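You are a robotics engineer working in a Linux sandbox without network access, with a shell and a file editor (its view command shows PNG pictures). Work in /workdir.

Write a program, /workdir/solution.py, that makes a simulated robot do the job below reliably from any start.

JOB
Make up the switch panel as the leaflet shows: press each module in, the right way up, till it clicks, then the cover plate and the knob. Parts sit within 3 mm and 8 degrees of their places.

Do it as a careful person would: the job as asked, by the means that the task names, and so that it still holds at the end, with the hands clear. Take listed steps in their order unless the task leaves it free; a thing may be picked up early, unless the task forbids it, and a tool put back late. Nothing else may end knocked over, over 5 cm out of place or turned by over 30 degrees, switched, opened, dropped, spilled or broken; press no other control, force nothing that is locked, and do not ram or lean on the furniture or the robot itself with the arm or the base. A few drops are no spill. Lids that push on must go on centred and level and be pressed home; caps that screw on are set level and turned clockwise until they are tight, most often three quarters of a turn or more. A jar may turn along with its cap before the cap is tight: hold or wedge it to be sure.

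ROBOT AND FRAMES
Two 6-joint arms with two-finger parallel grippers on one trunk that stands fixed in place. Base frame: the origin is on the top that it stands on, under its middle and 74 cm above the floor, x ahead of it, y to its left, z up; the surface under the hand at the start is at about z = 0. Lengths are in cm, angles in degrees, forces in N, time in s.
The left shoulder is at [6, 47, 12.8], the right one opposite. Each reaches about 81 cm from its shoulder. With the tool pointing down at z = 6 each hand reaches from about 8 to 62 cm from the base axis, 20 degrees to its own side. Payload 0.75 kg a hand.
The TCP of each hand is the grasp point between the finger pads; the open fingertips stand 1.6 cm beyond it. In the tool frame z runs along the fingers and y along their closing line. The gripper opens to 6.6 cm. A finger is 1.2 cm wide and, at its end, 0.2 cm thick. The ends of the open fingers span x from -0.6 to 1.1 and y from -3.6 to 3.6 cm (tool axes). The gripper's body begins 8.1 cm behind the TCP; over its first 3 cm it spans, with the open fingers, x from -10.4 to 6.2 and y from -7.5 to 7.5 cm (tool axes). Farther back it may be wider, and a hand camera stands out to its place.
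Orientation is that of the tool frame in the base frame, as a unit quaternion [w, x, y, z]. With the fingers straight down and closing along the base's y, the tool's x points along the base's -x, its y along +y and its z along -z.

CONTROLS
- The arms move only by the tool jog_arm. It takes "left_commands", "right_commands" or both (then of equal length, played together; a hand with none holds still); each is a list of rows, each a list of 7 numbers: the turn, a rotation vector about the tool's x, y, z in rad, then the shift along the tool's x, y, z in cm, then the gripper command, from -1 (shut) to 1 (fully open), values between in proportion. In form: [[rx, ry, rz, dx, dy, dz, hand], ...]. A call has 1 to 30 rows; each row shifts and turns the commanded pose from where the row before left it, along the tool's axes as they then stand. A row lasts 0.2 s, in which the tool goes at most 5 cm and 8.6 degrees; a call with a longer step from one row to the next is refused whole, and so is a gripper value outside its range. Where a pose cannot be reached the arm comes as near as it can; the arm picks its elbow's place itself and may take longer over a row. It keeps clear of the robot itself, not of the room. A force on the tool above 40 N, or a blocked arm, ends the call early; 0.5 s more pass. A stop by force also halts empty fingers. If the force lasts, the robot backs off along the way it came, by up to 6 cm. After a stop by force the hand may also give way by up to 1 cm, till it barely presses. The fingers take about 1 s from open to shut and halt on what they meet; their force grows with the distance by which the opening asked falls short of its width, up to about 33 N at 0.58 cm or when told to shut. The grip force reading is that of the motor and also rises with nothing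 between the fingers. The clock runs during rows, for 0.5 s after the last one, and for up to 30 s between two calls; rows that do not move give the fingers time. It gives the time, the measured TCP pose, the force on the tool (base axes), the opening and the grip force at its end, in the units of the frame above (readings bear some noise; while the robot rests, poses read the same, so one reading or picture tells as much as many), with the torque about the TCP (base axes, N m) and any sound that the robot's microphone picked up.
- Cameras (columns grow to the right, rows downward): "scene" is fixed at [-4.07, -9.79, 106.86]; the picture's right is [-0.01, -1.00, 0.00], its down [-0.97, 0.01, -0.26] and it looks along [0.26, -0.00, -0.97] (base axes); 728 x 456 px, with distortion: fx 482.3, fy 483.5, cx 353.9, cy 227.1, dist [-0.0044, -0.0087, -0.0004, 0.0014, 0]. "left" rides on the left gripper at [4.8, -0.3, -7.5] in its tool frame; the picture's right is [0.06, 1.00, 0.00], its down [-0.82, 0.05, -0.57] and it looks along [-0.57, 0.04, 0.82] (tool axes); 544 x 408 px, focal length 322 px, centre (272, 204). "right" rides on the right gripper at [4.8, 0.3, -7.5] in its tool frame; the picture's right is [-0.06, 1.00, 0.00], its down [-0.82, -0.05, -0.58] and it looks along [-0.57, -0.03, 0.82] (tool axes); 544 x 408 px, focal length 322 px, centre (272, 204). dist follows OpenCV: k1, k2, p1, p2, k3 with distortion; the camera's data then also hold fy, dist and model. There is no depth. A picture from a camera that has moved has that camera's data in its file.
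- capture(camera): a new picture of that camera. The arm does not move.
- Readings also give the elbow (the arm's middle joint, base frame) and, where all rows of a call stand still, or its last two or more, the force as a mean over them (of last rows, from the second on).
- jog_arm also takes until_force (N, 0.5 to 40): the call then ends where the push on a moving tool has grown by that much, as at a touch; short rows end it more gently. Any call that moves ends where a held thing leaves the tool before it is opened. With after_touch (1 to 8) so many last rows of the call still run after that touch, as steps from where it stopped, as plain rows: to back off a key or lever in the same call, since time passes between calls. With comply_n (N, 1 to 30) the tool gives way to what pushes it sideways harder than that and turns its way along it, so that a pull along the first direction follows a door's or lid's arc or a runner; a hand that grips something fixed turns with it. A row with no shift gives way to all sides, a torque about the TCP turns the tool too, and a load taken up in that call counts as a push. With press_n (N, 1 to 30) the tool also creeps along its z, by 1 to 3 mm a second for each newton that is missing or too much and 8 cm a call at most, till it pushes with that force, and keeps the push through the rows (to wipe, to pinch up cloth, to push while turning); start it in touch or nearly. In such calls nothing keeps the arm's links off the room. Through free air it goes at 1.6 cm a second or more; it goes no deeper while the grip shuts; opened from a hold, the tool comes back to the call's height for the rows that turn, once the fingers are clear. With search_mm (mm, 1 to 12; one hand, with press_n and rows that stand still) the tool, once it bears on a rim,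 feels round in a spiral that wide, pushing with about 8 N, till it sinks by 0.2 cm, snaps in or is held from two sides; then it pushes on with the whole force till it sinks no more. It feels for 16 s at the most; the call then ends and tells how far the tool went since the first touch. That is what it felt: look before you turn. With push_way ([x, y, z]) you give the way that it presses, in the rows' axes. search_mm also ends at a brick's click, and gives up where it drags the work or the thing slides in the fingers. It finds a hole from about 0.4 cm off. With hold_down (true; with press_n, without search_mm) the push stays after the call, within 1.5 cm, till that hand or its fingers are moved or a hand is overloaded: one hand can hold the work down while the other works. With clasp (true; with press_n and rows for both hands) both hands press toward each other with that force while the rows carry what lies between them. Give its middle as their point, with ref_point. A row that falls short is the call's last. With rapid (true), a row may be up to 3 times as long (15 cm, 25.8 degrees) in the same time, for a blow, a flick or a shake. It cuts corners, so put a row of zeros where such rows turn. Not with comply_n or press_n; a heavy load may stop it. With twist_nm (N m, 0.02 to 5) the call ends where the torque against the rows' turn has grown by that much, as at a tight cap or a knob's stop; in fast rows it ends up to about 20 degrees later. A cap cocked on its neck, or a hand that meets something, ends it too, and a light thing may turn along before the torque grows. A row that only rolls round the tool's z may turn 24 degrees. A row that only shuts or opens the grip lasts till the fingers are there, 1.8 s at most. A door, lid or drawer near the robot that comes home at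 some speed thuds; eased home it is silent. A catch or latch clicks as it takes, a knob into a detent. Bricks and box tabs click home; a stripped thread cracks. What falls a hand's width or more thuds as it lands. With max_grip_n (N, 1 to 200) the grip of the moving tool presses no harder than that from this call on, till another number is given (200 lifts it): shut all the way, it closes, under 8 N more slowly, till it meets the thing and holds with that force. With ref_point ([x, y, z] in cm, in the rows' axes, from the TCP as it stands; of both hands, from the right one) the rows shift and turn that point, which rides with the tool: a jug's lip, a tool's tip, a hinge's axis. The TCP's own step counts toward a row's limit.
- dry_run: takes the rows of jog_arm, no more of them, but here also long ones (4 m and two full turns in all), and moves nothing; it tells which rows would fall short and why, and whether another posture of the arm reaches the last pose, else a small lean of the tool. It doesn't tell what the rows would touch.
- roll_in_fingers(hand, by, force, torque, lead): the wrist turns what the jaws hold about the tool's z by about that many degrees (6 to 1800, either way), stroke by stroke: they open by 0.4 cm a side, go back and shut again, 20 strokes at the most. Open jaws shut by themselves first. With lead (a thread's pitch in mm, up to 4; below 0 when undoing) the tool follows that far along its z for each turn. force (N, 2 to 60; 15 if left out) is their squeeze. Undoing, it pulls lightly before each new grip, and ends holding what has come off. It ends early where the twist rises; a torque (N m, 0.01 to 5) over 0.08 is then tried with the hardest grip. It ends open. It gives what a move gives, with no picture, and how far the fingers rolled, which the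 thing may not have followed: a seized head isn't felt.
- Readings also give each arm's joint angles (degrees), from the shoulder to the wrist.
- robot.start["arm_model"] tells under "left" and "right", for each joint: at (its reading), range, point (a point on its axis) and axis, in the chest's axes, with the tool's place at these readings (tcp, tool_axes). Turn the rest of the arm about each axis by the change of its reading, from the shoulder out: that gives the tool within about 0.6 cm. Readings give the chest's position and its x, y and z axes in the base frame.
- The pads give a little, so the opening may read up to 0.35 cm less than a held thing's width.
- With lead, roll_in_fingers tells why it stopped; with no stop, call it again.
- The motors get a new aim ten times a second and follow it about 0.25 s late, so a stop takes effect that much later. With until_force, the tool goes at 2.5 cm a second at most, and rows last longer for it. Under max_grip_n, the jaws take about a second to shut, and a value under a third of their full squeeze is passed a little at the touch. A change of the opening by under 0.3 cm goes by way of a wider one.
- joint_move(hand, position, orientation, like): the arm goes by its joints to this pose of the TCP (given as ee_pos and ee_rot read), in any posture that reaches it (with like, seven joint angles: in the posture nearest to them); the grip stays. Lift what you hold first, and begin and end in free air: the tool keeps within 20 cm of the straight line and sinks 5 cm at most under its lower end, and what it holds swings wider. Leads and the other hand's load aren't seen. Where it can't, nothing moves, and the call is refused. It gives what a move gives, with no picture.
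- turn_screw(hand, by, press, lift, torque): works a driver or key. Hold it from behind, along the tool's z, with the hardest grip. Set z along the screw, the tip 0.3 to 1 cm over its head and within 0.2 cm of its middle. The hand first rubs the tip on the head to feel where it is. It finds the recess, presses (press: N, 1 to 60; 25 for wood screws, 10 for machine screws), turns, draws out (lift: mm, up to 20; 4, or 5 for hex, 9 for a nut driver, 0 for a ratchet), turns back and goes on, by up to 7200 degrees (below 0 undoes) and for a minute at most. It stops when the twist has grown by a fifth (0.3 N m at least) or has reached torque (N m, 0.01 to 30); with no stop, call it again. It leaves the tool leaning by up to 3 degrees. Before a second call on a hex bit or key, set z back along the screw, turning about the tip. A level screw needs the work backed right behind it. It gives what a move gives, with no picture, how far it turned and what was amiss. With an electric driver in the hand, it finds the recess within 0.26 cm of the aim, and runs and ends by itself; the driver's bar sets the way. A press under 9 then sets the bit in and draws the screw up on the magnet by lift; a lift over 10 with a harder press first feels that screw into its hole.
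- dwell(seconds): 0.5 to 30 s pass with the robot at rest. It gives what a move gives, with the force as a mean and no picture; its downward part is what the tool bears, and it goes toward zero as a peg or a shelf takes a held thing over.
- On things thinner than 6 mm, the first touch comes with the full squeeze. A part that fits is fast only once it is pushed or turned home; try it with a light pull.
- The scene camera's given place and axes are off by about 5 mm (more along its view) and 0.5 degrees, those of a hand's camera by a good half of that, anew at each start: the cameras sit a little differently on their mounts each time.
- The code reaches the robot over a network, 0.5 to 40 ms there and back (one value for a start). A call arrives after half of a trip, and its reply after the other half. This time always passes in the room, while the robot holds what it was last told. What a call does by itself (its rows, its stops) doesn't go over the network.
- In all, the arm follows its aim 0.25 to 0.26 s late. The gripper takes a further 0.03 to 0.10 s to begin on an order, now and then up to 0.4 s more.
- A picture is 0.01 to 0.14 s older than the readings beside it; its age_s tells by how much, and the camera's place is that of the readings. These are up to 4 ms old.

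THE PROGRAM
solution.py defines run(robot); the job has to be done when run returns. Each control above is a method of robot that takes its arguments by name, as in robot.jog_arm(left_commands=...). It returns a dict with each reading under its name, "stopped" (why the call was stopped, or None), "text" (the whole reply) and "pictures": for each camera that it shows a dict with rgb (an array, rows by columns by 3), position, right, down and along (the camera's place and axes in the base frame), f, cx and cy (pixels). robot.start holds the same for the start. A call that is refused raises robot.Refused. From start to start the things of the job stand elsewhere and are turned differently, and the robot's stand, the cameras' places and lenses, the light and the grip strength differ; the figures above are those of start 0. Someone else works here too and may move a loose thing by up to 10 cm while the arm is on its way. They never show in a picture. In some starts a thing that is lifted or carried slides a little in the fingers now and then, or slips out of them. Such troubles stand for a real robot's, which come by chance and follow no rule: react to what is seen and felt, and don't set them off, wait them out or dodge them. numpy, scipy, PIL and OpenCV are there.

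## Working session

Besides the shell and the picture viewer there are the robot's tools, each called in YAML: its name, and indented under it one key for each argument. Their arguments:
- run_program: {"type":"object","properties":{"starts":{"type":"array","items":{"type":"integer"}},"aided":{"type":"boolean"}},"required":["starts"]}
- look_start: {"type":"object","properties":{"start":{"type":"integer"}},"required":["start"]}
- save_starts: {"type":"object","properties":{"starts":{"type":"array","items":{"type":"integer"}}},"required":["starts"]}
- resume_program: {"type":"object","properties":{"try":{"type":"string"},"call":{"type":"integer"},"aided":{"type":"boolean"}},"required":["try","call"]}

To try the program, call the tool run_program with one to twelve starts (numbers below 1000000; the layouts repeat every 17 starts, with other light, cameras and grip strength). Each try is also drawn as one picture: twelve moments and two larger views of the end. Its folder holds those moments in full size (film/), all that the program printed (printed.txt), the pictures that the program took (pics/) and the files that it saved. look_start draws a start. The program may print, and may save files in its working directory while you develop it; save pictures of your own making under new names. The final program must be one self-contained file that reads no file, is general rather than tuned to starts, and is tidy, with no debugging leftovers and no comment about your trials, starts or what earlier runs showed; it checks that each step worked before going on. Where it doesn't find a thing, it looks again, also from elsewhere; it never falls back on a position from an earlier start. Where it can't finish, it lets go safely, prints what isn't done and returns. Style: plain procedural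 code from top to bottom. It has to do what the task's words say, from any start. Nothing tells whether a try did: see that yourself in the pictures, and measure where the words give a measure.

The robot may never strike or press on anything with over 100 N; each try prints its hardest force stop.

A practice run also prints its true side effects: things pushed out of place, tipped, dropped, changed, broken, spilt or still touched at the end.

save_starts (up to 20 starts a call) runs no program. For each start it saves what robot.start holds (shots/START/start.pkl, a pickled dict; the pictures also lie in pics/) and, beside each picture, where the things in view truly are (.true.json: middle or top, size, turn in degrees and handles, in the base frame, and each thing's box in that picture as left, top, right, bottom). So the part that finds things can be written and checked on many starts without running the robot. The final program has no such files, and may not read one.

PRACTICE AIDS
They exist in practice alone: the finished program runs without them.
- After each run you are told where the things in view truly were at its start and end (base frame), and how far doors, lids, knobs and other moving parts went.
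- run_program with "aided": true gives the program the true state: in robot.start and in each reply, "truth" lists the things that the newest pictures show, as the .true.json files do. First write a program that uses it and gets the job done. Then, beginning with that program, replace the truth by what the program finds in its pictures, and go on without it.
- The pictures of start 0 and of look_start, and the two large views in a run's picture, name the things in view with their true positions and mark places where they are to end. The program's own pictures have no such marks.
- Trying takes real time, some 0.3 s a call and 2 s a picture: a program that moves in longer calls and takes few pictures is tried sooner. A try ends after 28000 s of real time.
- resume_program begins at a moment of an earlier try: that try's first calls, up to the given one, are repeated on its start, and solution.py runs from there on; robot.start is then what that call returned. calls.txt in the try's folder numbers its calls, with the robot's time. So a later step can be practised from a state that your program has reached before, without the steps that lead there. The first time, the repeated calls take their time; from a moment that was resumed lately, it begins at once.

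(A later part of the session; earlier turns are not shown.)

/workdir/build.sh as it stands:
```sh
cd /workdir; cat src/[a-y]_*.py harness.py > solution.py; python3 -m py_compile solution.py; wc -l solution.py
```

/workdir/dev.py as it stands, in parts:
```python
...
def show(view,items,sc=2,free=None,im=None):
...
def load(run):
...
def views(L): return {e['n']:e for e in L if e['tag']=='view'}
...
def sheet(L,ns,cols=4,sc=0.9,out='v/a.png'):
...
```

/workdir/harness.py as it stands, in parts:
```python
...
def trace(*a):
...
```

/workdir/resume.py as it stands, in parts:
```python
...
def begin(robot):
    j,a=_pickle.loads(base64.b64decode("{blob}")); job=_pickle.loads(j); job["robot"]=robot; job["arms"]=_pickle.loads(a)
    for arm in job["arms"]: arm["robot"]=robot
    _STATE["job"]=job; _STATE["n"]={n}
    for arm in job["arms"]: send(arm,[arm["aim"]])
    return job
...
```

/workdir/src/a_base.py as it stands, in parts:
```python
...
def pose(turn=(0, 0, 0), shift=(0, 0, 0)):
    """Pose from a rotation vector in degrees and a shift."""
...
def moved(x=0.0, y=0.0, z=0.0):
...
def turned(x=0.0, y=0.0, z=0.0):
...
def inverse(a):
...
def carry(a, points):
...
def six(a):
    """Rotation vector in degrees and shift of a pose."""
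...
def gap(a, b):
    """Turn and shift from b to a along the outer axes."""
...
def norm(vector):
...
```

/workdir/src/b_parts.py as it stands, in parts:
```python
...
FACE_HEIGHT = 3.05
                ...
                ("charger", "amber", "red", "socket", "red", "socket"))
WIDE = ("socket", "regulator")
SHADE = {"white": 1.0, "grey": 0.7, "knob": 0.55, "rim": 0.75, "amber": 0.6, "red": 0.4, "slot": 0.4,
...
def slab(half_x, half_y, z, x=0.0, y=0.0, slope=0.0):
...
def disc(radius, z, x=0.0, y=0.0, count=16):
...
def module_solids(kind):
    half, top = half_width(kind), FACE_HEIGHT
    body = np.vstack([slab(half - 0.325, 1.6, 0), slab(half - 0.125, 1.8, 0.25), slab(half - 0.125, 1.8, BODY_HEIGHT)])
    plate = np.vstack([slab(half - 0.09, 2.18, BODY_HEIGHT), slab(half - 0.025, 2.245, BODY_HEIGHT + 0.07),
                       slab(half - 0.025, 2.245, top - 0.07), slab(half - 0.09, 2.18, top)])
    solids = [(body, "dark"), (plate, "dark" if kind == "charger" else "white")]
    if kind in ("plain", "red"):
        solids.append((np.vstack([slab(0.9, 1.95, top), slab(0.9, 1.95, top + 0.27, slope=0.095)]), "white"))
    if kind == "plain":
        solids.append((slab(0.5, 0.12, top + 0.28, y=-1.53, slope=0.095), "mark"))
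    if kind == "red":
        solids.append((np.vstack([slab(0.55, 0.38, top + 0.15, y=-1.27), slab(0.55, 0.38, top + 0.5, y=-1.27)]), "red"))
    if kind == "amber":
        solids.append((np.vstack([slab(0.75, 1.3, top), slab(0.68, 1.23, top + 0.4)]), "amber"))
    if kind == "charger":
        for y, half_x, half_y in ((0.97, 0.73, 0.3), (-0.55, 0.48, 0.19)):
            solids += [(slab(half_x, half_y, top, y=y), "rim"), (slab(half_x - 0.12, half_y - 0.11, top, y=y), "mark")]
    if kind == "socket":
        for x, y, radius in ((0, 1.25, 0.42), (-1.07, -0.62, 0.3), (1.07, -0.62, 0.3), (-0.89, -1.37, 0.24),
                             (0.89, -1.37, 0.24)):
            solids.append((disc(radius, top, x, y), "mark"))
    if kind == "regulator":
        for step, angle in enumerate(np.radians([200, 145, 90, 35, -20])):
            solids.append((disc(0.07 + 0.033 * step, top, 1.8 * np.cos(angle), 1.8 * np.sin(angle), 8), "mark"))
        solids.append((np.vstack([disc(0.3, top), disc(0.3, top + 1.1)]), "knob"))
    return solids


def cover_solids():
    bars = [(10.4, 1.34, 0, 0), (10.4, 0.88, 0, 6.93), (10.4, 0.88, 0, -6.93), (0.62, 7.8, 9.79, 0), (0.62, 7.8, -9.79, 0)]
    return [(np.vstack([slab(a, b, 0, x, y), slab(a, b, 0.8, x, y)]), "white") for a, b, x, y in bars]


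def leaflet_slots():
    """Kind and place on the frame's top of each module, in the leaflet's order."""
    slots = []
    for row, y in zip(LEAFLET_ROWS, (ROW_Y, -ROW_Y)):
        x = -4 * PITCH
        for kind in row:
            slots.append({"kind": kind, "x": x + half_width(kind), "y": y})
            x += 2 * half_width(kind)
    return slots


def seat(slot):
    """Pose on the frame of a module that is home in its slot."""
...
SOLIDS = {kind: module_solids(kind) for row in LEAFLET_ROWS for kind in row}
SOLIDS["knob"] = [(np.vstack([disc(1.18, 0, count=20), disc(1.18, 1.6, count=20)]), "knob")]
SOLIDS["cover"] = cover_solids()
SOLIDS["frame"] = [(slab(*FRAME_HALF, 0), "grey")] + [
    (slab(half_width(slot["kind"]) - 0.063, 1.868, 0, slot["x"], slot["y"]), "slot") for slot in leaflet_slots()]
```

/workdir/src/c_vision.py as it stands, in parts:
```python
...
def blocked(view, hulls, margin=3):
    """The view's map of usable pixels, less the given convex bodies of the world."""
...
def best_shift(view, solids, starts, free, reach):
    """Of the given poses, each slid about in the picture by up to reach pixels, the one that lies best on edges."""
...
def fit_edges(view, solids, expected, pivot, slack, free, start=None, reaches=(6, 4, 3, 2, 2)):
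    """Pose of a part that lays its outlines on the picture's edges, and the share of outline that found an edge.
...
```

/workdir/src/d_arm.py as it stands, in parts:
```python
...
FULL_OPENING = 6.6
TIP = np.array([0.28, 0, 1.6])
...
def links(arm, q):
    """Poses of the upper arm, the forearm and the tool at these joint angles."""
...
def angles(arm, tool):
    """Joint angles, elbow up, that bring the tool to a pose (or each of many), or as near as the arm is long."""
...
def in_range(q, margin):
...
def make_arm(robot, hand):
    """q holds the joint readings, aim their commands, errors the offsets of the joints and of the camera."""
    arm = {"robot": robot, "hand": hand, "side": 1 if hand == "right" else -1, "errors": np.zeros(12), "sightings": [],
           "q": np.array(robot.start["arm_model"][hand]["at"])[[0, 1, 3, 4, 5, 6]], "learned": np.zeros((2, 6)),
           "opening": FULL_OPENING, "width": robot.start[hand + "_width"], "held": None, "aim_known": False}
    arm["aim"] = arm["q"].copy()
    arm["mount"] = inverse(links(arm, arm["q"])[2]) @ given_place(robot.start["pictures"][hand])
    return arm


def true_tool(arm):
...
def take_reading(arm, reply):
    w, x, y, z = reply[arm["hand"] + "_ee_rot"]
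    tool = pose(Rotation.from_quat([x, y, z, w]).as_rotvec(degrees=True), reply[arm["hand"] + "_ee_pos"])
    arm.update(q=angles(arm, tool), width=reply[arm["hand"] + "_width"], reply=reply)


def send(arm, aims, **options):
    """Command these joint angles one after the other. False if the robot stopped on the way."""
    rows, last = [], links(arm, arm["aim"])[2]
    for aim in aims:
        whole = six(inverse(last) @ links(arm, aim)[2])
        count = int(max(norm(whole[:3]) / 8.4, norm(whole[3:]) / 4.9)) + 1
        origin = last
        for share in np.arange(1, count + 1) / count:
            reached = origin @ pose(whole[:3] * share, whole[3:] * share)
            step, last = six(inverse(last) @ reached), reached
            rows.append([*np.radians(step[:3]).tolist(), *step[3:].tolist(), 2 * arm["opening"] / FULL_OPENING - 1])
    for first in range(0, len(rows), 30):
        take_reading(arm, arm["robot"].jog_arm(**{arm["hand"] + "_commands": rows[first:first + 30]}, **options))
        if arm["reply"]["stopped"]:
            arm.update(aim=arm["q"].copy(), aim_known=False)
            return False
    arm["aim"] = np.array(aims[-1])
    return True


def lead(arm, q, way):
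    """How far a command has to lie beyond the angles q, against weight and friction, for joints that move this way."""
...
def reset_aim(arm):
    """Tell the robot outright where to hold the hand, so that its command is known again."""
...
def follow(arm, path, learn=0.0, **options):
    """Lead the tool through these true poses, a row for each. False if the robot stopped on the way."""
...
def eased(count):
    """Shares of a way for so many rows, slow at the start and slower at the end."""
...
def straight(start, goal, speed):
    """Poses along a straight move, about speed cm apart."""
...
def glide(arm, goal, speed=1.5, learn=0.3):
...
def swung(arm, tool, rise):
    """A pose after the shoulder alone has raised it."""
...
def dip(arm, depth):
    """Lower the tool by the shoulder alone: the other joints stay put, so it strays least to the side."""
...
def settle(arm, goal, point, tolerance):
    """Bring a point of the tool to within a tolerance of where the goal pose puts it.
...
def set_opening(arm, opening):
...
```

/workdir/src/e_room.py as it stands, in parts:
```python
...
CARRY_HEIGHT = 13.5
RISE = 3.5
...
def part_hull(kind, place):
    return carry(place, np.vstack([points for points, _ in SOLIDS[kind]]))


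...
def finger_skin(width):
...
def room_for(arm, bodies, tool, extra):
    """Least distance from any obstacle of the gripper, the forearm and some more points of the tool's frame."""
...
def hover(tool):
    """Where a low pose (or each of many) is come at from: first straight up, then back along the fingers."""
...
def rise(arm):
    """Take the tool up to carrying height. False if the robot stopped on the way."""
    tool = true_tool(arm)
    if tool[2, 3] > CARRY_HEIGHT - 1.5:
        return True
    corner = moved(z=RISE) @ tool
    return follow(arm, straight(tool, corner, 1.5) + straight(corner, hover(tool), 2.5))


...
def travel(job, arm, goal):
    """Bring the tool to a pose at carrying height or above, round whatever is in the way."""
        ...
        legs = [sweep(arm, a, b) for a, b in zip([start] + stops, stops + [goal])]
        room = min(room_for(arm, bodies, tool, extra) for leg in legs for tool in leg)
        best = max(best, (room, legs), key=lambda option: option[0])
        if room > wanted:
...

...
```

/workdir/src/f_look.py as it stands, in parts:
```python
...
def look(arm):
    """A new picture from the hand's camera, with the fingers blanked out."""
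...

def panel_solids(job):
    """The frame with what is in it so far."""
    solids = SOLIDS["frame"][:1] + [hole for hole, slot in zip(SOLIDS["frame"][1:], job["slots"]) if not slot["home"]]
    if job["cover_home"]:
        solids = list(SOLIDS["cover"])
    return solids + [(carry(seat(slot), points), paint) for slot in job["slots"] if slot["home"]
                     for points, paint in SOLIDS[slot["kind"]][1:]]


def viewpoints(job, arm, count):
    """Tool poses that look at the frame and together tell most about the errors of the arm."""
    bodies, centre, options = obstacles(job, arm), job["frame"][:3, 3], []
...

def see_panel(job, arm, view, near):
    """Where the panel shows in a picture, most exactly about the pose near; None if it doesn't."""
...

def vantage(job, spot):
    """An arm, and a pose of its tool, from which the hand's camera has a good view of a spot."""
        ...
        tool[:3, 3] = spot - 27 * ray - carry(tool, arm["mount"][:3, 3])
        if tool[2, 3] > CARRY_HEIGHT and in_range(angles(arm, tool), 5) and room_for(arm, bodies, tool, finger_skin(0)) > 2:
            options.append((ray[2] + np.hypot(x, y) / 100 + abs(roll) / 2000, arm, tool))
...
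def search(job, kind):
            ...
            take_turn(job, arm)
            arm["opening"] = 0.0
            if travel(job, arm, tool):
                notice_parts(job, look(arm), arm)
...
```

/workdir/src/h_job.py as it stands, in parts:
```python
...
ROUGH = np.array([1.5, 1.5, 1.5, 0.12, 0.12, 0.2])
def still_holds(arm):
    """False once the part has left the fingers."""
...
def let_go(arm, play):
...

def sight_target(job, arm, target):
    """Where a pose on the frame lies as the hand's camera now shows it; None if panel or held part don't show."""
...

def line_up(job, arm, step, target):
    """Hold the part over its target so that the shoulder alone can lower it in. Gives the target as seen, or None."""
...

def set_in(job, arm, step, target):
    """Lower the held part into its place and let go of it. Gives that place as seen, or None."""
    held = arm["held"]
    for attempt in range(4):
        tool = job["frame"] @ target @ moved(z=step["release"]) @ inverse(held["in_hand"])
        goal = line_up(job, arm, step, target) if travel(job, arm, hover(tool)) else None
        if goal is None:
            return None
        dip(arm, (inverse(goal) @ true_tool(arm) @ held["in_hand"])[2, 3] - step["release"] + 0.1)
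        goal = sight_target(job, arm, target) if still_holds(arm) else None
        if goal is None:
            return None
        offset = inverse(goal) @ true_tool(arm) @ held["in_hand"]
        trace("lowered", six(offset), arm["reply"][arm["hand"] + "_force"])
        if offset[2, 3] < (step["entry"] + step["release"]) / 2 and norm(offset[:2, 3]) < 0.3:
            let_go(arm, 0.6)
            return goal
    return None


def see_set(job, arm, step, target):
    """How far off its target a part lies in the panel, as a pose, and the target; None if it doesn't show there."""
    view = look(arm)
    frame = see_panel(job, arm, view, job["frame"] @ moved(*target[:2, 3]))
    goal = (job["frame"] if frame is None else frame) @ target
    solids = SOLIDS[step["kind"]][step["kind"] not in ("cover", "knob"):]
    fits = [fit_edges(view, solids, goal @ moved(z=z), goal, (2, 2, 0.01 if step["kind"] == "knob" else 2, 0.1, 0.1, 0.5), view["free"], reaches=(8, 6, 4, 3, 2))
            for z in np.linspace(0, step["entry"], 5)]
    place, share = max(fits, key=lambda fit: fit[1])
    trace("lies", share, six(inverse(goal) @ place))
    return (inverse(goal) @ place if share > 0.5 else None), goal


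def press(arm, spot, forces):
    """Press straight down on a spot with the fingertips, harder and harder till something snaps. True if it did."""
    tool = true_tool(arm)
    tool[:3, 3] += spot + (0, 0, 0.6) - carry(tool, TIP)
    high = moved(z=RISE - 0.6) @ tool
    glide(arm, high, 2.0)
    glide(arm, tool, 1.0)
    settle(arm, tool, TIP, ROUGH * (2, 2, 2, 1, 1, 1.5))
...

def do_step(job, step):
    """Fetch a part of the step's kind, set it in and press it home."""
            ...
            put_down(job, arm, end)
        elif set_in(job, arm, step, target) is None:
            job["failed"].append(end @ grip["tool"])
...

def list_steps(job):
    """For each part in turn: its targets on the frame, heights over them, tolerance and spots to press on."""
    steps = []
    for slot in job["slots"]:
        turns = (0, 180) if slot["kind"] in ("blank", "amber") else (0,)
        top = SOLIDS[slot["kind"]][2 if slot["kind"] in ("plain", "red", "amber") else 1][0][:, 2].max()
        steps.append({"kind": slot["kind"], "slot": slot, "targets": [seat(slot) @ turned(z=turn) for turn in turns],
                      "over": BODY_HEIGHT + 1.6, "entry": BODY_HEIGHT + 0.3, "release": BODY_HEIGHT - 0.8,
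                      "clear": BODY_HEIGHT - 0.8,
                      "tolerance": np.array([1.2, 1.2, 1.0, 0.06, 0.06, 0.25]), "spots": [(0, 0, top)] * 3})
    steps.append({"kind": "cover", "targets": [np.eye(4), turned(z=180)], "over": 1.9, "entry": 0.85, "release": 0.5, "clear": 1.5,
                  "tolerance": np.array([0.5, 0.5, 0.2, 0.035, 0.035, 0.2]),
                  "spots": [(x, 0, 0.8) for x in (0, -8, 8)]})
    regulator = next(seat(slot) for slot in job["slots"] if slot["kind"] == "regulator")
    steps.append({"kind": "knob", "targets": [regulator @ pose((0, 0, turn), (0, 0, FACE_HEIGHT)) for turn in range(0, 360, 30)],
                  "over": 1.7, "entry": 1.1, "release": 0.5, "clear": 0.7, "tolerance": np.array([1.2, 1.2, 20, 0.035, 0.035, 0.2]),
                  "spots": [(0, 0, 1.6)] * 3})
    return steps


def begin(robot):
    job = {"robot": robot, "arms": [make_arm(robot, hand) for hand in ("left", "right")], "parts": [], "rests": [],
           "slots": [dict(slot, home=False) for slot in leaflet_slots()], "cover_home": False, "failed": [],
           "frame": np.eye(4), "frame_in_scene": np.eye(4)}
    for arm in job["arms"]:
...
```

View /workdir/v/a.png

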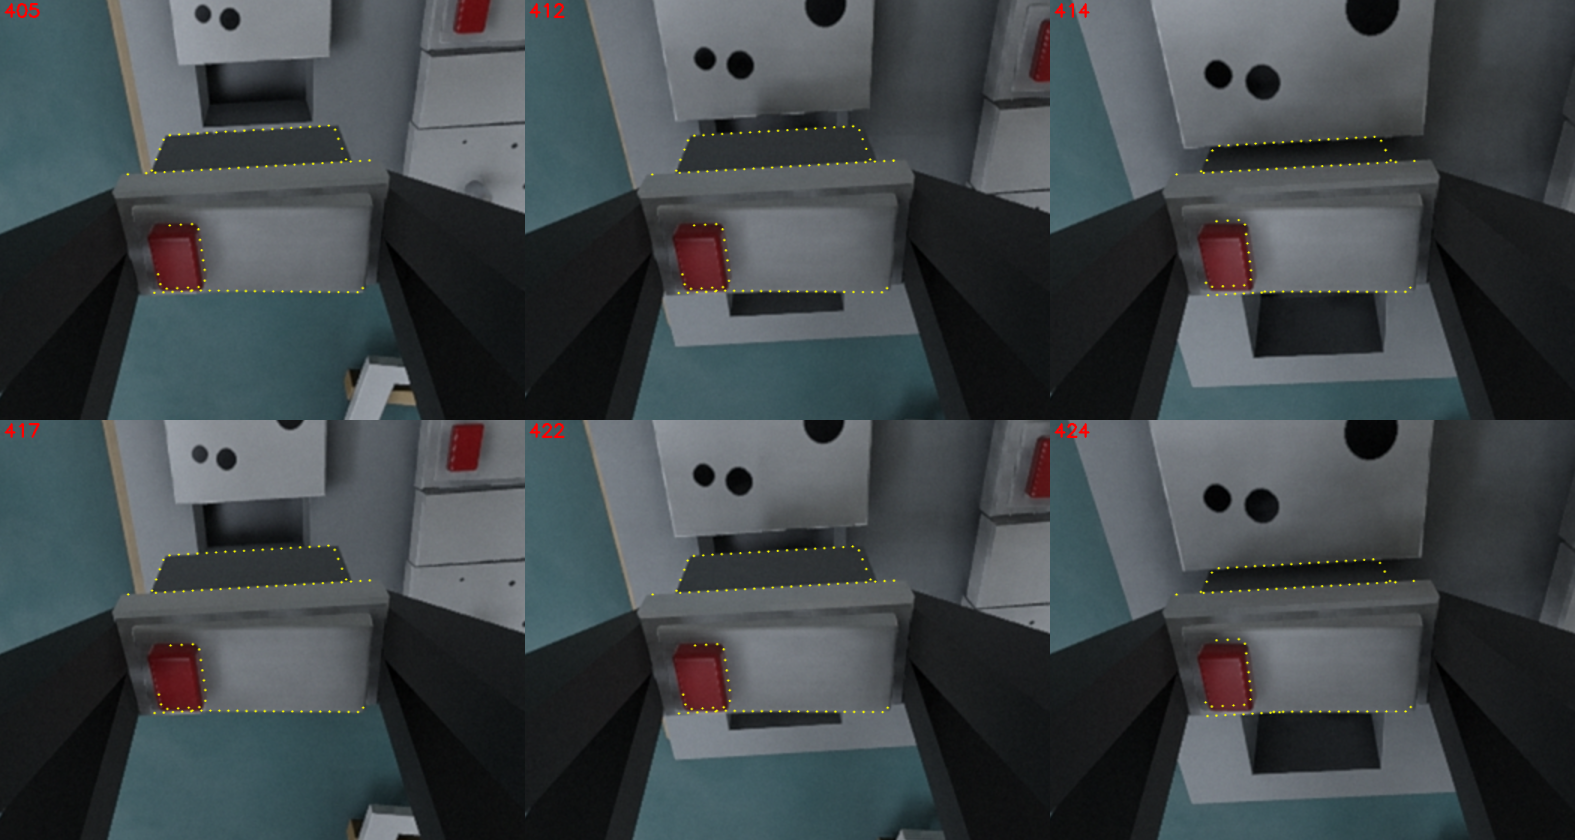

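```bash
cd /workdir && cp -r src src_011 && python3 - <<'EOF'
import re
def sub(f,a,b,n=1):
    s=open(f).read(); assert s.count(a)>=1,(f,a); open(f,'w').write(s.replace(a,b) if n==0 else s.replace(a,b,n))
f='src/b_parts.py'
sub(f,'slab(0.75, 1.3, top), slab(0.68, 1.23, top + 0.4)','slab(0.69, 1.27, top), slab(0.64, 1.22, top + 0.4)')
s=open(f).read()
a=s.index('def cover_solids'); b=s.index('def leaflet_slots')
s=s[:a]+s[b:]
s=s.replace('SOLIDS["cover"] = cover_solids()\n','SOLIDS["cover"] = [(slab(half_x, half_y, 0.8, x, y), "white") for half_x, half_y, x, y in COVER_BARS]\n')
s=s.replace('WIDE = ("socket"','COVER_BARS = ((10.37, 1.32, 0, 0), (10.37, 0.895, 0, 6.875), (10.37, 0.895, 0, -6.875), (0.645, 7.77, 9.725, 0),\n              (0.645, 7.77, -9.725, 0))\nWIDE = ("socket"')
s+='''BODIES = {kind: [np.vstack([points for points, _ in solids])] for kind, solids in SOLIDS.items()}
BODIES["cover"] = [np.vstack([top, top * (1, 1, 0)]) for top, _ in SOLIDS["cover"]]
FACES = {kind: solids[1:] if solids[0][1] == "dark" else solids for kind, solids in SOLIDS.items()}
'''
open(f,'w').write(s)
sub('src/e_room.py','carry(place, np.vstack([points for points, _ in SOLIDS[kind]]))','carry(place, np.vstack(BODIES[kind]))')
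f='src/d_arm.py'
sub(f,'''    """Command these joint angles one after the other. False if the robot stopped on the way."""
    rows, last = [], links(arm, arm["aim"])[2]
''','''    """Command these joint angles one after the other. False if they are out of range or the robot stopped."""
    if not np.all(in_range(np.array(aims), -4) | np.all(np.array(aims) == arm["aim"], axis=1)):
        trace("OUT OF RANGE", aims[-1])
        return False
    rows, last = [], links(arm, arm["aim"])[2]
''')
sub(f,'''width=reply[arm["hand"] + "_width"], reply=reply)''','''width=reply[arm["hand"] + "_width"], reply=reply)
    arm["heard"] += reply.get("heard") or ""''')
sub(f,'"held": None, "aim_known": False}','"held": None, "aim_known": False,\n           "heard": ""}')
f='src/e_room.py'
sub(f,'''    return follow(arm, straight(tool, corner, 1.5) + straight(corner, hover(tool), 2.5))
''','''    path = straight(tool, corner, 1.5) + straight(corner, hover(tool), 2.5)
    if not in_range(angles(arm, np.array(path)), -1).all():
        path = [swung(arm, tool, (CARRY_HEIGHT - tool[2, 3]) * share) for share in eased(8)]
    return follow(arm, path)
''')
sub(f,'''        room = min(room_for(arm, bodies, tool, extra) for leg in legs for tool in leg)
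''','''        path = np.array([tool for leg in legs for tool in leg])
        if not in_range(angles(arm, path), -2).all():
            continue
        room = min(room_for(arm, bodies, tool, extra) for tool in path)
''')
f='src/f_look.py'
s=open(f).read()
a=s.index('def panel_solids'); b=s.index('def viewpoints')
s=s[:a]+'''def panel_solids(job):
    """The frame with what is in it so far."""
    faces = [(carry(seat(slot), points), paint) for slot in job["slots"] if slot["home"]
             for points, paint in FACES[slot["kind"]]]
    if job["cover_home"]:
        return SOLIDS["cover"] + [(points, paint) for points, paint in faces if paint != "white"]
    holes = [hole for hole, slot in zip(SOLIDS["frame"][1:], job["slots"]) if not slot["home"]]
    return SOLIDS["frame"][:1] + holes + faces


'''+s[b:]
a=s.index('def see_panel'); b=s.index('def vantage')
s=s[:a]+'''def see_panel(job, view, target, kind, places):
    """Where a target on the frame shows in a picture, past a part at any of these places; None if it doesn't."""
    free = blocked(view, [np.vstack([carry(place, body) for place in places]) for body in BODIES[kind]], 4)
    solids, near = panel_solids(job), job["frame"] @ moved(*target[:2, 3])
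    start = best_shift(view, solids, [job["frame"]], free, 12)
    frame, share = fit_edges(view, solids, job["frame"], near, (0.3, 0.3, 0.5, 0.3, 0.3, 0.2), free, start)
    trace("panel", share, gap(frame @ inverse(job["frame"]) @ near, near))
    return frame @ target if share > 0.4 else None


def see_held(arm, view, sunk=False):
    """Bring the pose of the held part in the fingers up to date. False if it doesn't show there."""
    held, tool = arm["held"], true_tool(arm)
    solids = (FACES if sunk else SOLIDS)[held["kind"]]
    expected, pivot = tool @ held["in_hand"], tool @ moved(TIP[0], 0, 0.5)
    slack, reaches = (1.0, 1.5 if sunk else 6, 1.0, 0.4, 0.15, 0.4), (8, 6, 4, 3, 2, 2)
    place, share = fit_edges(view, solids, expected, pivot, slack, view["free"], reaches=reaches)
    if share < 0.6:
        starts = [pivot @ pose((0, pitch, 0), (0, 0, z)) @ inverse(pivot) @ expected
                  for pitch in range(-30, 31, 10) for z in (-0.3, 0.3, 0.9)]
        start = best_shift(view, solids, starts, view["free"], 30)
        other = fit_edges(view, solids, start, pivot, slack, view["free"], reaches=reaches)
        place, share = other if other[1] > share + 0.05 else (place, share)
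    trace("held", share, six(inverse(pivot) @ place @ inverse(expected) @ pivot))
    held["in_hand"] = inverse(tool) @ place
    return share > 0.35


'''+s[b:]
s=s.replace('arm["opening"] = 0.0\n','arm["opening"] = FULL_OPENING\n').replace('finger_skin(0)) > 2','finger_skin(FULL_OPENING)) > 2')
open(f,'w').write(s)

f='src/h_job.py'
s=open(f).read()
a=s.index('def sight_target'); b=s.index('def line_up')
s=s[:a]+'''def sight_target(job, arm, target, sunk=False):
    """Where a pose on the frame lies as the hand's camera now shows it; None if panel or held part don't show."""
    view, held = look(arm), arm["held"]
    if not see_held(arm, view, sunk):
        return None
    return see_panel(job, view, target, held["kind"], [true_tool(arm) @ held["in_hand"]])


'''+s[b:]
a=s.index('def set_in'); b=s.index('def do_step')
s=s[:a]+'''def set_in(job, arm, step, target):
    """Lower the held part into its place and let go of it. False if it doesn't go in."""
    held = arm["held"]
    for attempt in range(3):
        tool = job["frame"] @ target @ moved(z=step["release"]) @ inverse(held["in_hand"])
        goal = line_up(job, arm, step, target) if travel(job, arm, hover(tool)) else None
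        if goal is None:
            return False
        dip(arm, (inverse(goal) @ true_tool(arm) @ held["in_hand"])[2, 3] - step["release"] + 0.1)
        goal = sight_target(job, arm, target, sunk=True) if still_holds(arm) else None
        if goal is None:
            return False
        miss = carry(inverse(goal) @ true_tool(arm) @ held["in_hand"], step["top"]) - step["top"]
        trace("lowered", miss, six(inverse(goal) @ true_tool(arm) @ held["in_hand"])[:3], arm["reply"][arm["hand"] + "_force"])
        if miss[2] < step["caught"] and norm(miss[:2]) < 0.35:
            let_go(arm, 0.6)
            return True
    return False


def see_set(job, arm, step, target):
    """The target and the pose of the part that has been set in there, as the hand's camera shows them.

    The pose is None if the part doesn't show there.
    """
    kind = step["kind"]
    set_opening(arm, 5)
    view, goal = look(arm), job["frame"] @ target
    seen = see_panel(job, view, target, kind, [goal, goal @ moved(z=step["entry"])])
    goal = goal if seen is None else seen
    slack = (2, 2, 0.01 if kind == "knob" else 2, *2 * [0.4 if kind == "cover" else 0.1], 0.5)
    fits = [fit_edges(view, FACES[kind], goal @ pose((0, tilt, 0), (0, 0, z)), goal, slack, view["free"], reaches=(8, 6, 4, 3, 2))
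            for z in np.linspace(0, step["entry"], 5) for tilt in ((-3, 0, 3) if kind == "cover" else (0,))]
    place, share = max(fits, key=lambda fit: fit[1])
    trace("lies", share, six(inverse(goal) @ place))
    return goal, place if share > 0.5 else None


def press(arm, spot, opening, forces, slides=()):
    """Press straight down on a spot with the fingertips, harder and harder till something snaps. True if it did.

    The fingertips then rub through the given slides, with the last force.
    """
    tool = true_tool(arm)
    tool[:3, 3] += spot + (0, 0, 0.6) - carry(tool, TIP)
    down, snapped = (-tool[2, :3]).tolist(), False
    set_opening(arm, opening)
    going = (glide(arm, moved(z=RISE - 0.6) @ tool, 2.0) and glide(arm, tool, 1.0)
             and settle(arm, tool, TIP, ROUGH * (2, 2, 2, 1, 1, 1.5)))
    for force in forces:
        if going and not snapped:
            going = send(arm, [arm["aim"]] * 7, press_n=force, push_way=down)
            snapped = any(sound in (arm["reply"].get("heard") or "") for sound in ("snap", "click"))
            trace("press", force, carry(true_tool(arm), TIP) - spot, arm["reply"][arm["hand"] + "_force"])
    if going and len(slides):
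        arm["aim"], touching = arm["q"] + lead(arm, arm["q"], np.zeros(6)), true_tool(arm)
        follow(arm, [moved(*slide) @ touching for slide in slides], press_n=forces[-1], push_way=down)
        trace("rubbed", carry(true_tool(arm), TIP) - spot, arm["reply"][arm["hand"] + "_force"])
    arm["aim"] = arm["q"].copy()
    glide(arm, moved(z=RISE + 1) @ true_tool(arm), 1.5, 0.0)
    reset_aim(arm)
    return snapped


def press_home(job, arm, step, target):
    """Press a part that has been set in till it is home. A cover plate that rides on the modules is first slid off."""
    kind, snapped, presses = step["kind"], False, 0
    glide(arm, moved(z=RISE + 0.5) @ true_tool(arm), 1.5)
    for attempt in range(7):
        goal, place = see_set(job, arm, step, target)
        if place is None:
            return False
        highest = carry(inverse(goal) @ place, np.vstack(BODIES[kind]) * (1, 1, 0))[:, 2].max()
        if (inverse(goal) @ place)[2, 3] < 0.2 and (snapped or presses == 3):
            return True
        if kind == "cover" and highest > 0.7:
            back = (goal - place)[:3, 3] * (1, 1, 0)
            slides = [back * share for share in (0.3, 0.6, 1)] + list(back + np.tile(disc(0.3, 0, count=10), (2, 1)))
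            press(arm, carry(place, step["top"]), 0, (3, 4), slides)
        elif presses < 3:
            presses += 1
            snapped = press(arm, carry(place, step["top"]), 2.0 if kind == "regulator" else 0, (8, 14, 20, 26, 30))
    return False


'''+s[b:]
s=s.replace('elif set_in(job, arm, step, target) is None:','elif not set_in(job, arm, step, target):')
a=s.index('def list_steps'); b=s.index('def begin')
s=s[:a]+'''def list_steps(job):
    """For each part in turn: its targets on the frame, the spot to press on, and how exactly to line it up.

    The heights over the target tell where it is lined up (over), where it meets its place (entry),
    how far it is lowered (release) and how far it must have come to be let go (caught).
    """
    steps = []
    for slot in job["slots"]:
        turns = (0, 180) if slot["kind"] in ("blank", "amber") else (0,)
        top = SOLIDS[slot["kind"]][2 if slot["kind"] in ("plain", "red", "amber") else 1][0][:, 2].max()
        steps.append({"kind": slot["kind"], "slot": slot, "targets": [seat(slot) @ turned(z=turn) for turn in turns],
                      "over": 3.8, "entry": 2.5, "caught": 1.95, "release": 1.4, "clear": 1.4, "top": (0, 0, top),
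                      "tolerance": np.array([1.2, 1.2, 1.0, 0.06, 0.06, 0.25])})
    steps.append({"kind": "cover", "targets": [np.eye(4), turned(z=180)],
                  "over": 1.9, "entry": 0.85, "caught": 1.4, "release": 0.5, "clear": 1.5, "top": (0, 0, 0.8),
                  "tolerance": np.array([0.6, 0.6, 0.25, 0.05, 0.05, 0.25])})
    regulator = next(seat(slot) for slot in job["slots"] if slot["kind"] == "regulator") @ moved(z=FACE_HEIGHT)
    steps.append({"kind": "knob", "targets": [regulator @ turned(z=turn) for turn in range(0, 360, 30)],
                  "over": 1.9, "entry": 1.1, "caught": 0.85, "release": 0.45, "clear": 0.7, "top": (0, 0, 1.6),
                  "tolerance": np.array([1.5, 1.5, 20, 0.04, 0.04, 0.25])})
    return steps


'''+s[b:]
open(f,'w').write(s)
EOF
sed -i 's/for arm in job\["arms"\]: arm\["robot"\]=robot/for arm in job["arms"]: arm["robot"]=robot; arm.setdefault("heard","")/' resume.py
cat > x2.py <<'EOF'
def press_home(job,arm,step,target,_old=press_home):
    return _old(job,arm,step,target)
EOF
python3 resume.py 011_start3 578; grep -n "layers\|def layers" -A3 src/c_vision.py | head -20
```

```text
1522 solution.py
72:def layers(solids, local):
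73-    """Solids from the farthest to the nearest, for a part posed in the camera's frame."""
74-    above = inverse(local)[2, 3] > max(points[:, 2].max() for points, _ in solids[:2])
75-    return solids if above else solids[::-1]
--
90:    for points, paint in layers(solids, local):
91-        at = pixels(view, carry(local, points))
92-        order = cv2.convexHull(at.astype(np.float32), returnPoints=False).ravel()
93-        drawn.append((points[order], at[order], paint))
--
206:    for points, paint in layers(solids, local):
207-        fill_hull(image, pixels(camera, carry(local, points)), colours[paint])
208-    return image
209-
```

resume_program:
  try: "011_start3"
  call: 578
  aided: true

```text
start 3: the program ran to its end; ended at 1052 s after 66 calls; force stops 0; side effects: none; picture: runs/013_start3/film.png
truly, at the start (base frame, cm): plain rocker module middle [11.7, 18.4, 1.7], turned 100.0 degrees; plain rocker module middle [14.6, -16.4, 1.7], turned 141.0 degrees; plain rocker module middle [32.0, 43.6, 1.7], turned -99.0 degrees; plain rocker module middle [40.0, 30.2, 1.7], turned -90.0 degrees; red-lit rocker module middle [12.6, -4.6, 1.8], turned 33.0 degrees; blank module middle [24.0, 37.0, 1.5], turned 117.0 degrees; fan regulator module middle [43.7, 22.0, 2.1], turned -87.0 degrees; black charger module middle [29.9, 30.4, 1.5], turned -96.0 degrees; amber lamp module middle [16.5, -24.9, 1.7], turned -40.0 degrees; red-lit rocker module middle [17.2, 25.0, 1.8], turned -159.0 degrees; socket module middle [36.5, 23.1, 1.5], turned -87.0 degrees; red-lit rocker module middle [15.5, -31.8, 1.8], turned 44.0 degrees; socket module middle [41.1, 39.6, 1.5], turned -136.0 degrees; grey regulator knob middle [17.6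, 32.3, 0.8], turned -48.0 degrees; white cover plate middle [35.1, -25.9, 2.0], turned -100.0 degrees; beech plate rest middle [35.1, -25.9, 0.8], turned -100.0 degrees
truly, at the end (base frame, cm): plain rocker module middle [31.2, 8.4, 4.8], turned -90.0 degrees; plain rocker module middle [31.2, 6.1, 4.8], turned -90.0 degrees; plain rocker module middle [31.2, 12.9, 4.8], turned -90.0 degrees; plain rocker module middle [31.2, 10.6, 4.7], turned -90.0 degrees; red-lit rocker module middle [23.9, 8.4, 4.8], turned -90.0 degrees; blank module middle [31.2, 1.6, 4.6], turned 90.0 degrees; fan regulator module middle [31.1, -1.7, 5.1], turned -90.0 degrees; black charger module middle [23.9, 12.9, 4.5], turned -90.0 degrees; amber lamp module middle [23.9, 10.6, 4.8], turned -90.0 degrees; red-lit rocker module middle [31.2, 3.9, 4.8], turned -90.0 degrees; socket module middle [23.8, 5.0, 4.5], turned -90.0 degrees; red-lit rocker module middle [23.9, 1.6, 4.8], turned -90.0 degrees; socket module middle [23.9, -1.8, 4.5], turned -89.0 degrees; grey regulator knob middle [31.1, -1.7, 6.9], turned 136.0 degrees; white cover plate middle [27.5, 5.0, 5.6], turned -90.0 degrees; beech plate rest middle [35.1, -25.9, 0.8], turned -100.0 degrees
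wall 112 cpu 3 sim 1052 calls 644
```

```bash
cd /workdir && cut -c1-150 runs/013*/trace.txt; python3 -c "
from dev import *
L=load('013_start3'); V=views(L); print(list(V))
sheet(L,list(V)[-12:],4,0.75)
"
```

```text
 580  946.1 STEP cover
 580  946.1 plan cover 6.15 right [ 35.29 -26.03] 2.70 [ 12.56  -0.   179.56  -0.1    0.     1.93] [27.61  5.02  6.65]
 582  947.2 cover seen 1.00 [ 0.1   0.05  0.54  0.11  0.22 -0.15]
 584  949.3 near 1.00 [ 0.08  0.02 -0.07 -0.01 -0.05 -0.02] [  0.08   0.21 -99.89  35.38 -25.86   1.43]
 588  956.5 width 2.57 2.70 [ 0.33 -0.41 -0.09 -0.03 -0.01 -0.07]
 588  956.5 plan cover 6.41 right held 2.70 [ 12.56  -0.   179.56  -0.09   0.     1.86] [27.61  5.02  6.65]
 591  962.6 held 0.91 [-0.58  0.39 -0.14 -0.   -0.    0.02]
 591  962.6 panel 0.97 [-0.18  0.21  0.35  0.05  0.01 -0.  ]
 591  962.6 miss [-1.54  0.62 -0.1  -0.15 -0.58  4.38]
 593  964.9 held 1.00 [ 0.02  0.06  0.01 -0.01  0.   -0.01]
 593  964.9 panel 0.64 [-0.03  0.01  0.1   0.04  0.04  0.03]
 593  964.9 miss [-0.54  0.24  0.08 -0.03 -0.03 -0.04]
 595  967.3 held 0.99 [ 0.04  0.08 -0.01 -0.05 -0.    0.02]
 595  967.3 panel 0.86 [ 0.24  0.11 -0.05  0.08  0.04  0.02]
 595  967.3 lowered [-0.01 -0.08  0.71] [-0.16 -0.73  0.19] [-1.9, -5.8, 0.9]
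 599  972.2 panel 0.94 [ 0.07 -0.12 -0.06  0.06 -0.    0.05]
 599  972.2 lies 0.96 [ 0.13 -0.32  0.14 -0.07 -0.02 -0.03]
 603  978.9 extra {'heard': 'snap'}
 603  978.9 press 8 [0.07 0.09 0.04] [0.2, 0.6, 8.5]
 607  983.5 panel 0.95 [ 0.05 -0.1  -0.11  0.07 -0.    0.07]
 607  983.5 lies 0.86 [ 0.1  -0.25  0.09 -0.09 -0.05 -0.15]
 607  983.5 STEP knob
 607  983.5 plan knob 6.38 left [17.58 32.32] 2.36 [ 0.   -0.    0.    0.28  0.    1.9 ] [31.29 -1.71  6.7 ]
 613  996.7 near 0.79 [ 0.08 -0.02  0.    0.08 -0.01 -0.07] [ 0.15 -0.23 -2.4  17.62 32.28 -0.35]
 619 1007.5 width 2.25 2.36 [ 0.03  0.12  0.3   0.05 -0.09  0.07]
 619 1007.5 plan knob 6.36 left held 2.36 [ 0.   -0.    0.    0.33  0.    1.97] [31.29 -1.71  6.7 ]
 623 1018.2 held 0.84 [ 0.01 -1.34  0.02  0.1  -0.01 -0.17]
 623 1018.2 panel 0.92 [ 0.1   0.11 -0.07  0.03  0.04  0.03]
 623 1018.2 miss [0.73 1.36 0.19 0.03 0.15 3.84]
 629 1028.0 held 0.79 [-0.03 -1.07  0.13  0.01  0.   -0.01]
 629 1028.0 panel 0.87 [ 0.17  0.26 -0.02  0.03  0.05  0.01]
 629 1028.0 miss [-0.46  1.05  3.88  0.02  0.    0.13]
 631 1030.5 held 0.76 [ 0.76 -0.27  0.06 -0.03 -0.01  0.04]
 631 1030.5 panel 0.60 [ 0.19  0.32 -0.08  0.05  0.06  0.02]
 631 1030.5 lowered [ 0.08 -0.02  0.4 ] [-1.01 -1.82  3.83] [-2.4, 5.5, -0.7]
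 635 1036.0 panel 0.97 [ 0.08  0.16 -0.15  0.03  0.03  0.02]
 635 1036.0 lies 0.90 [ 1.16 -2.07 -0.    0.05  0.02  0.  ]
 639 1042.5 extra {'heard': 'snap'}
 639 1042.5 press 8 [-0.02 -0.04  0.07] [0.4, -2.5, 10.2]
 643 1047.0 panel 0.98 [ 0.07  0.08 -0.18  0.02  0.06  0.02]
 643 1047.0 lies 0.85 [ 1.55 -2.14 -0.    0.06  0.03 -0.13]
[582, 584, 591, 593, 595, 599, 607, 611, 613, 623, 629, 631, 635, 643]
```

View /workdir/v/a.png

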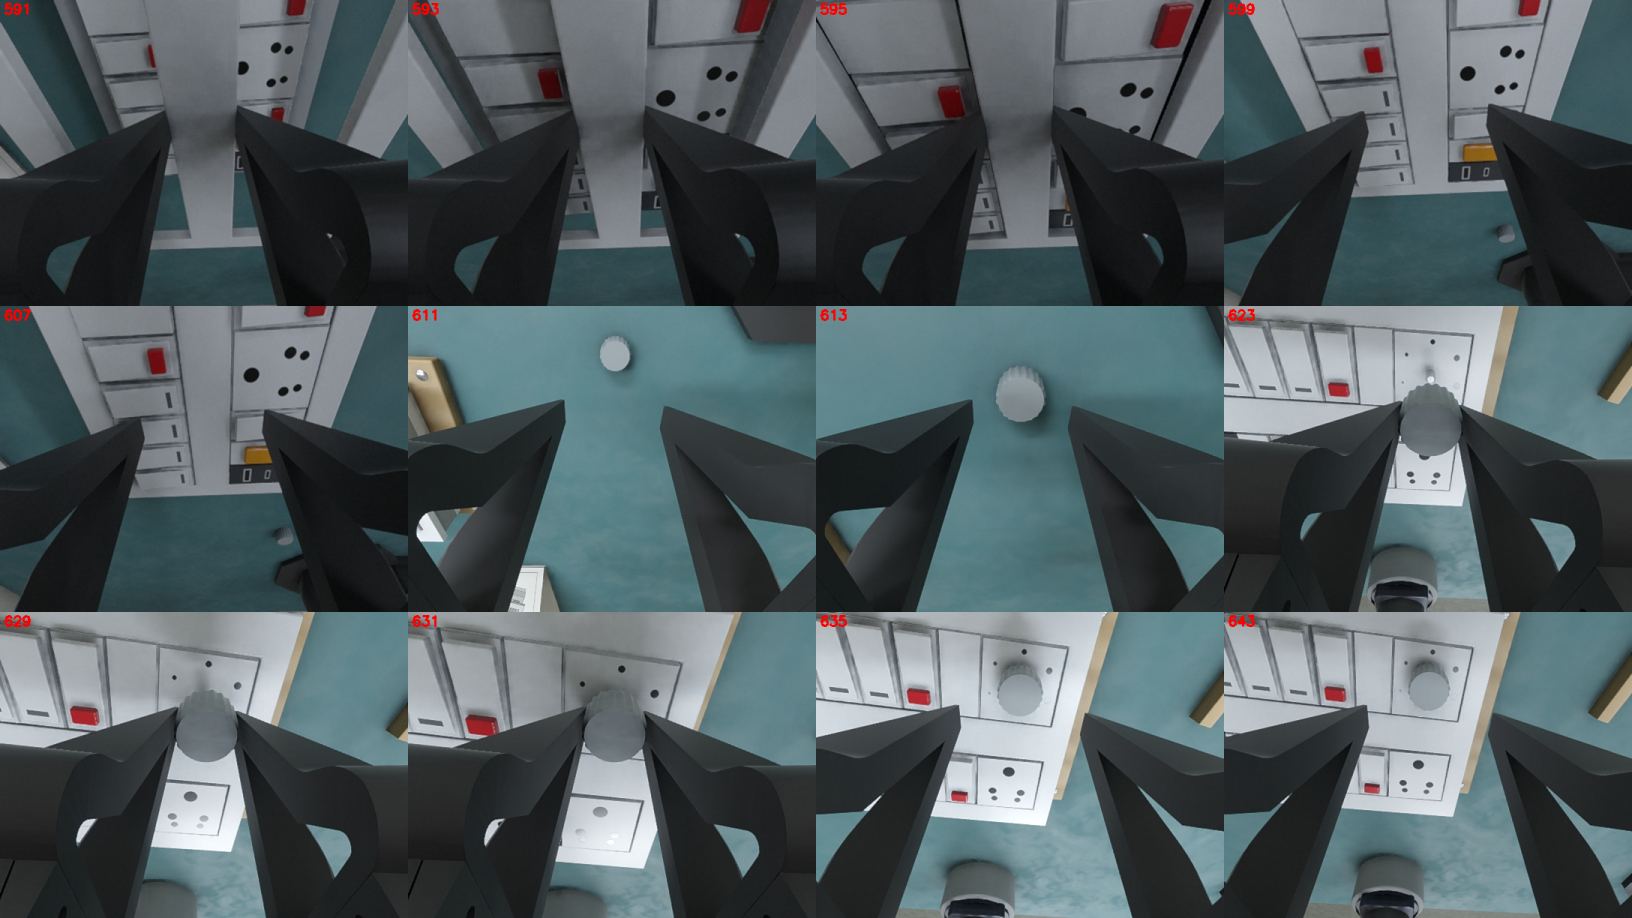

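```bash
cd /workdir && bash build.sh && df -h . | tail -1 && du -sh runs/011_start3 runs/011_start3/*
```

```text
1522 solution.py
/dev/vda        252G  2.0G   80G   3% /
120M	runs/011_start3
```

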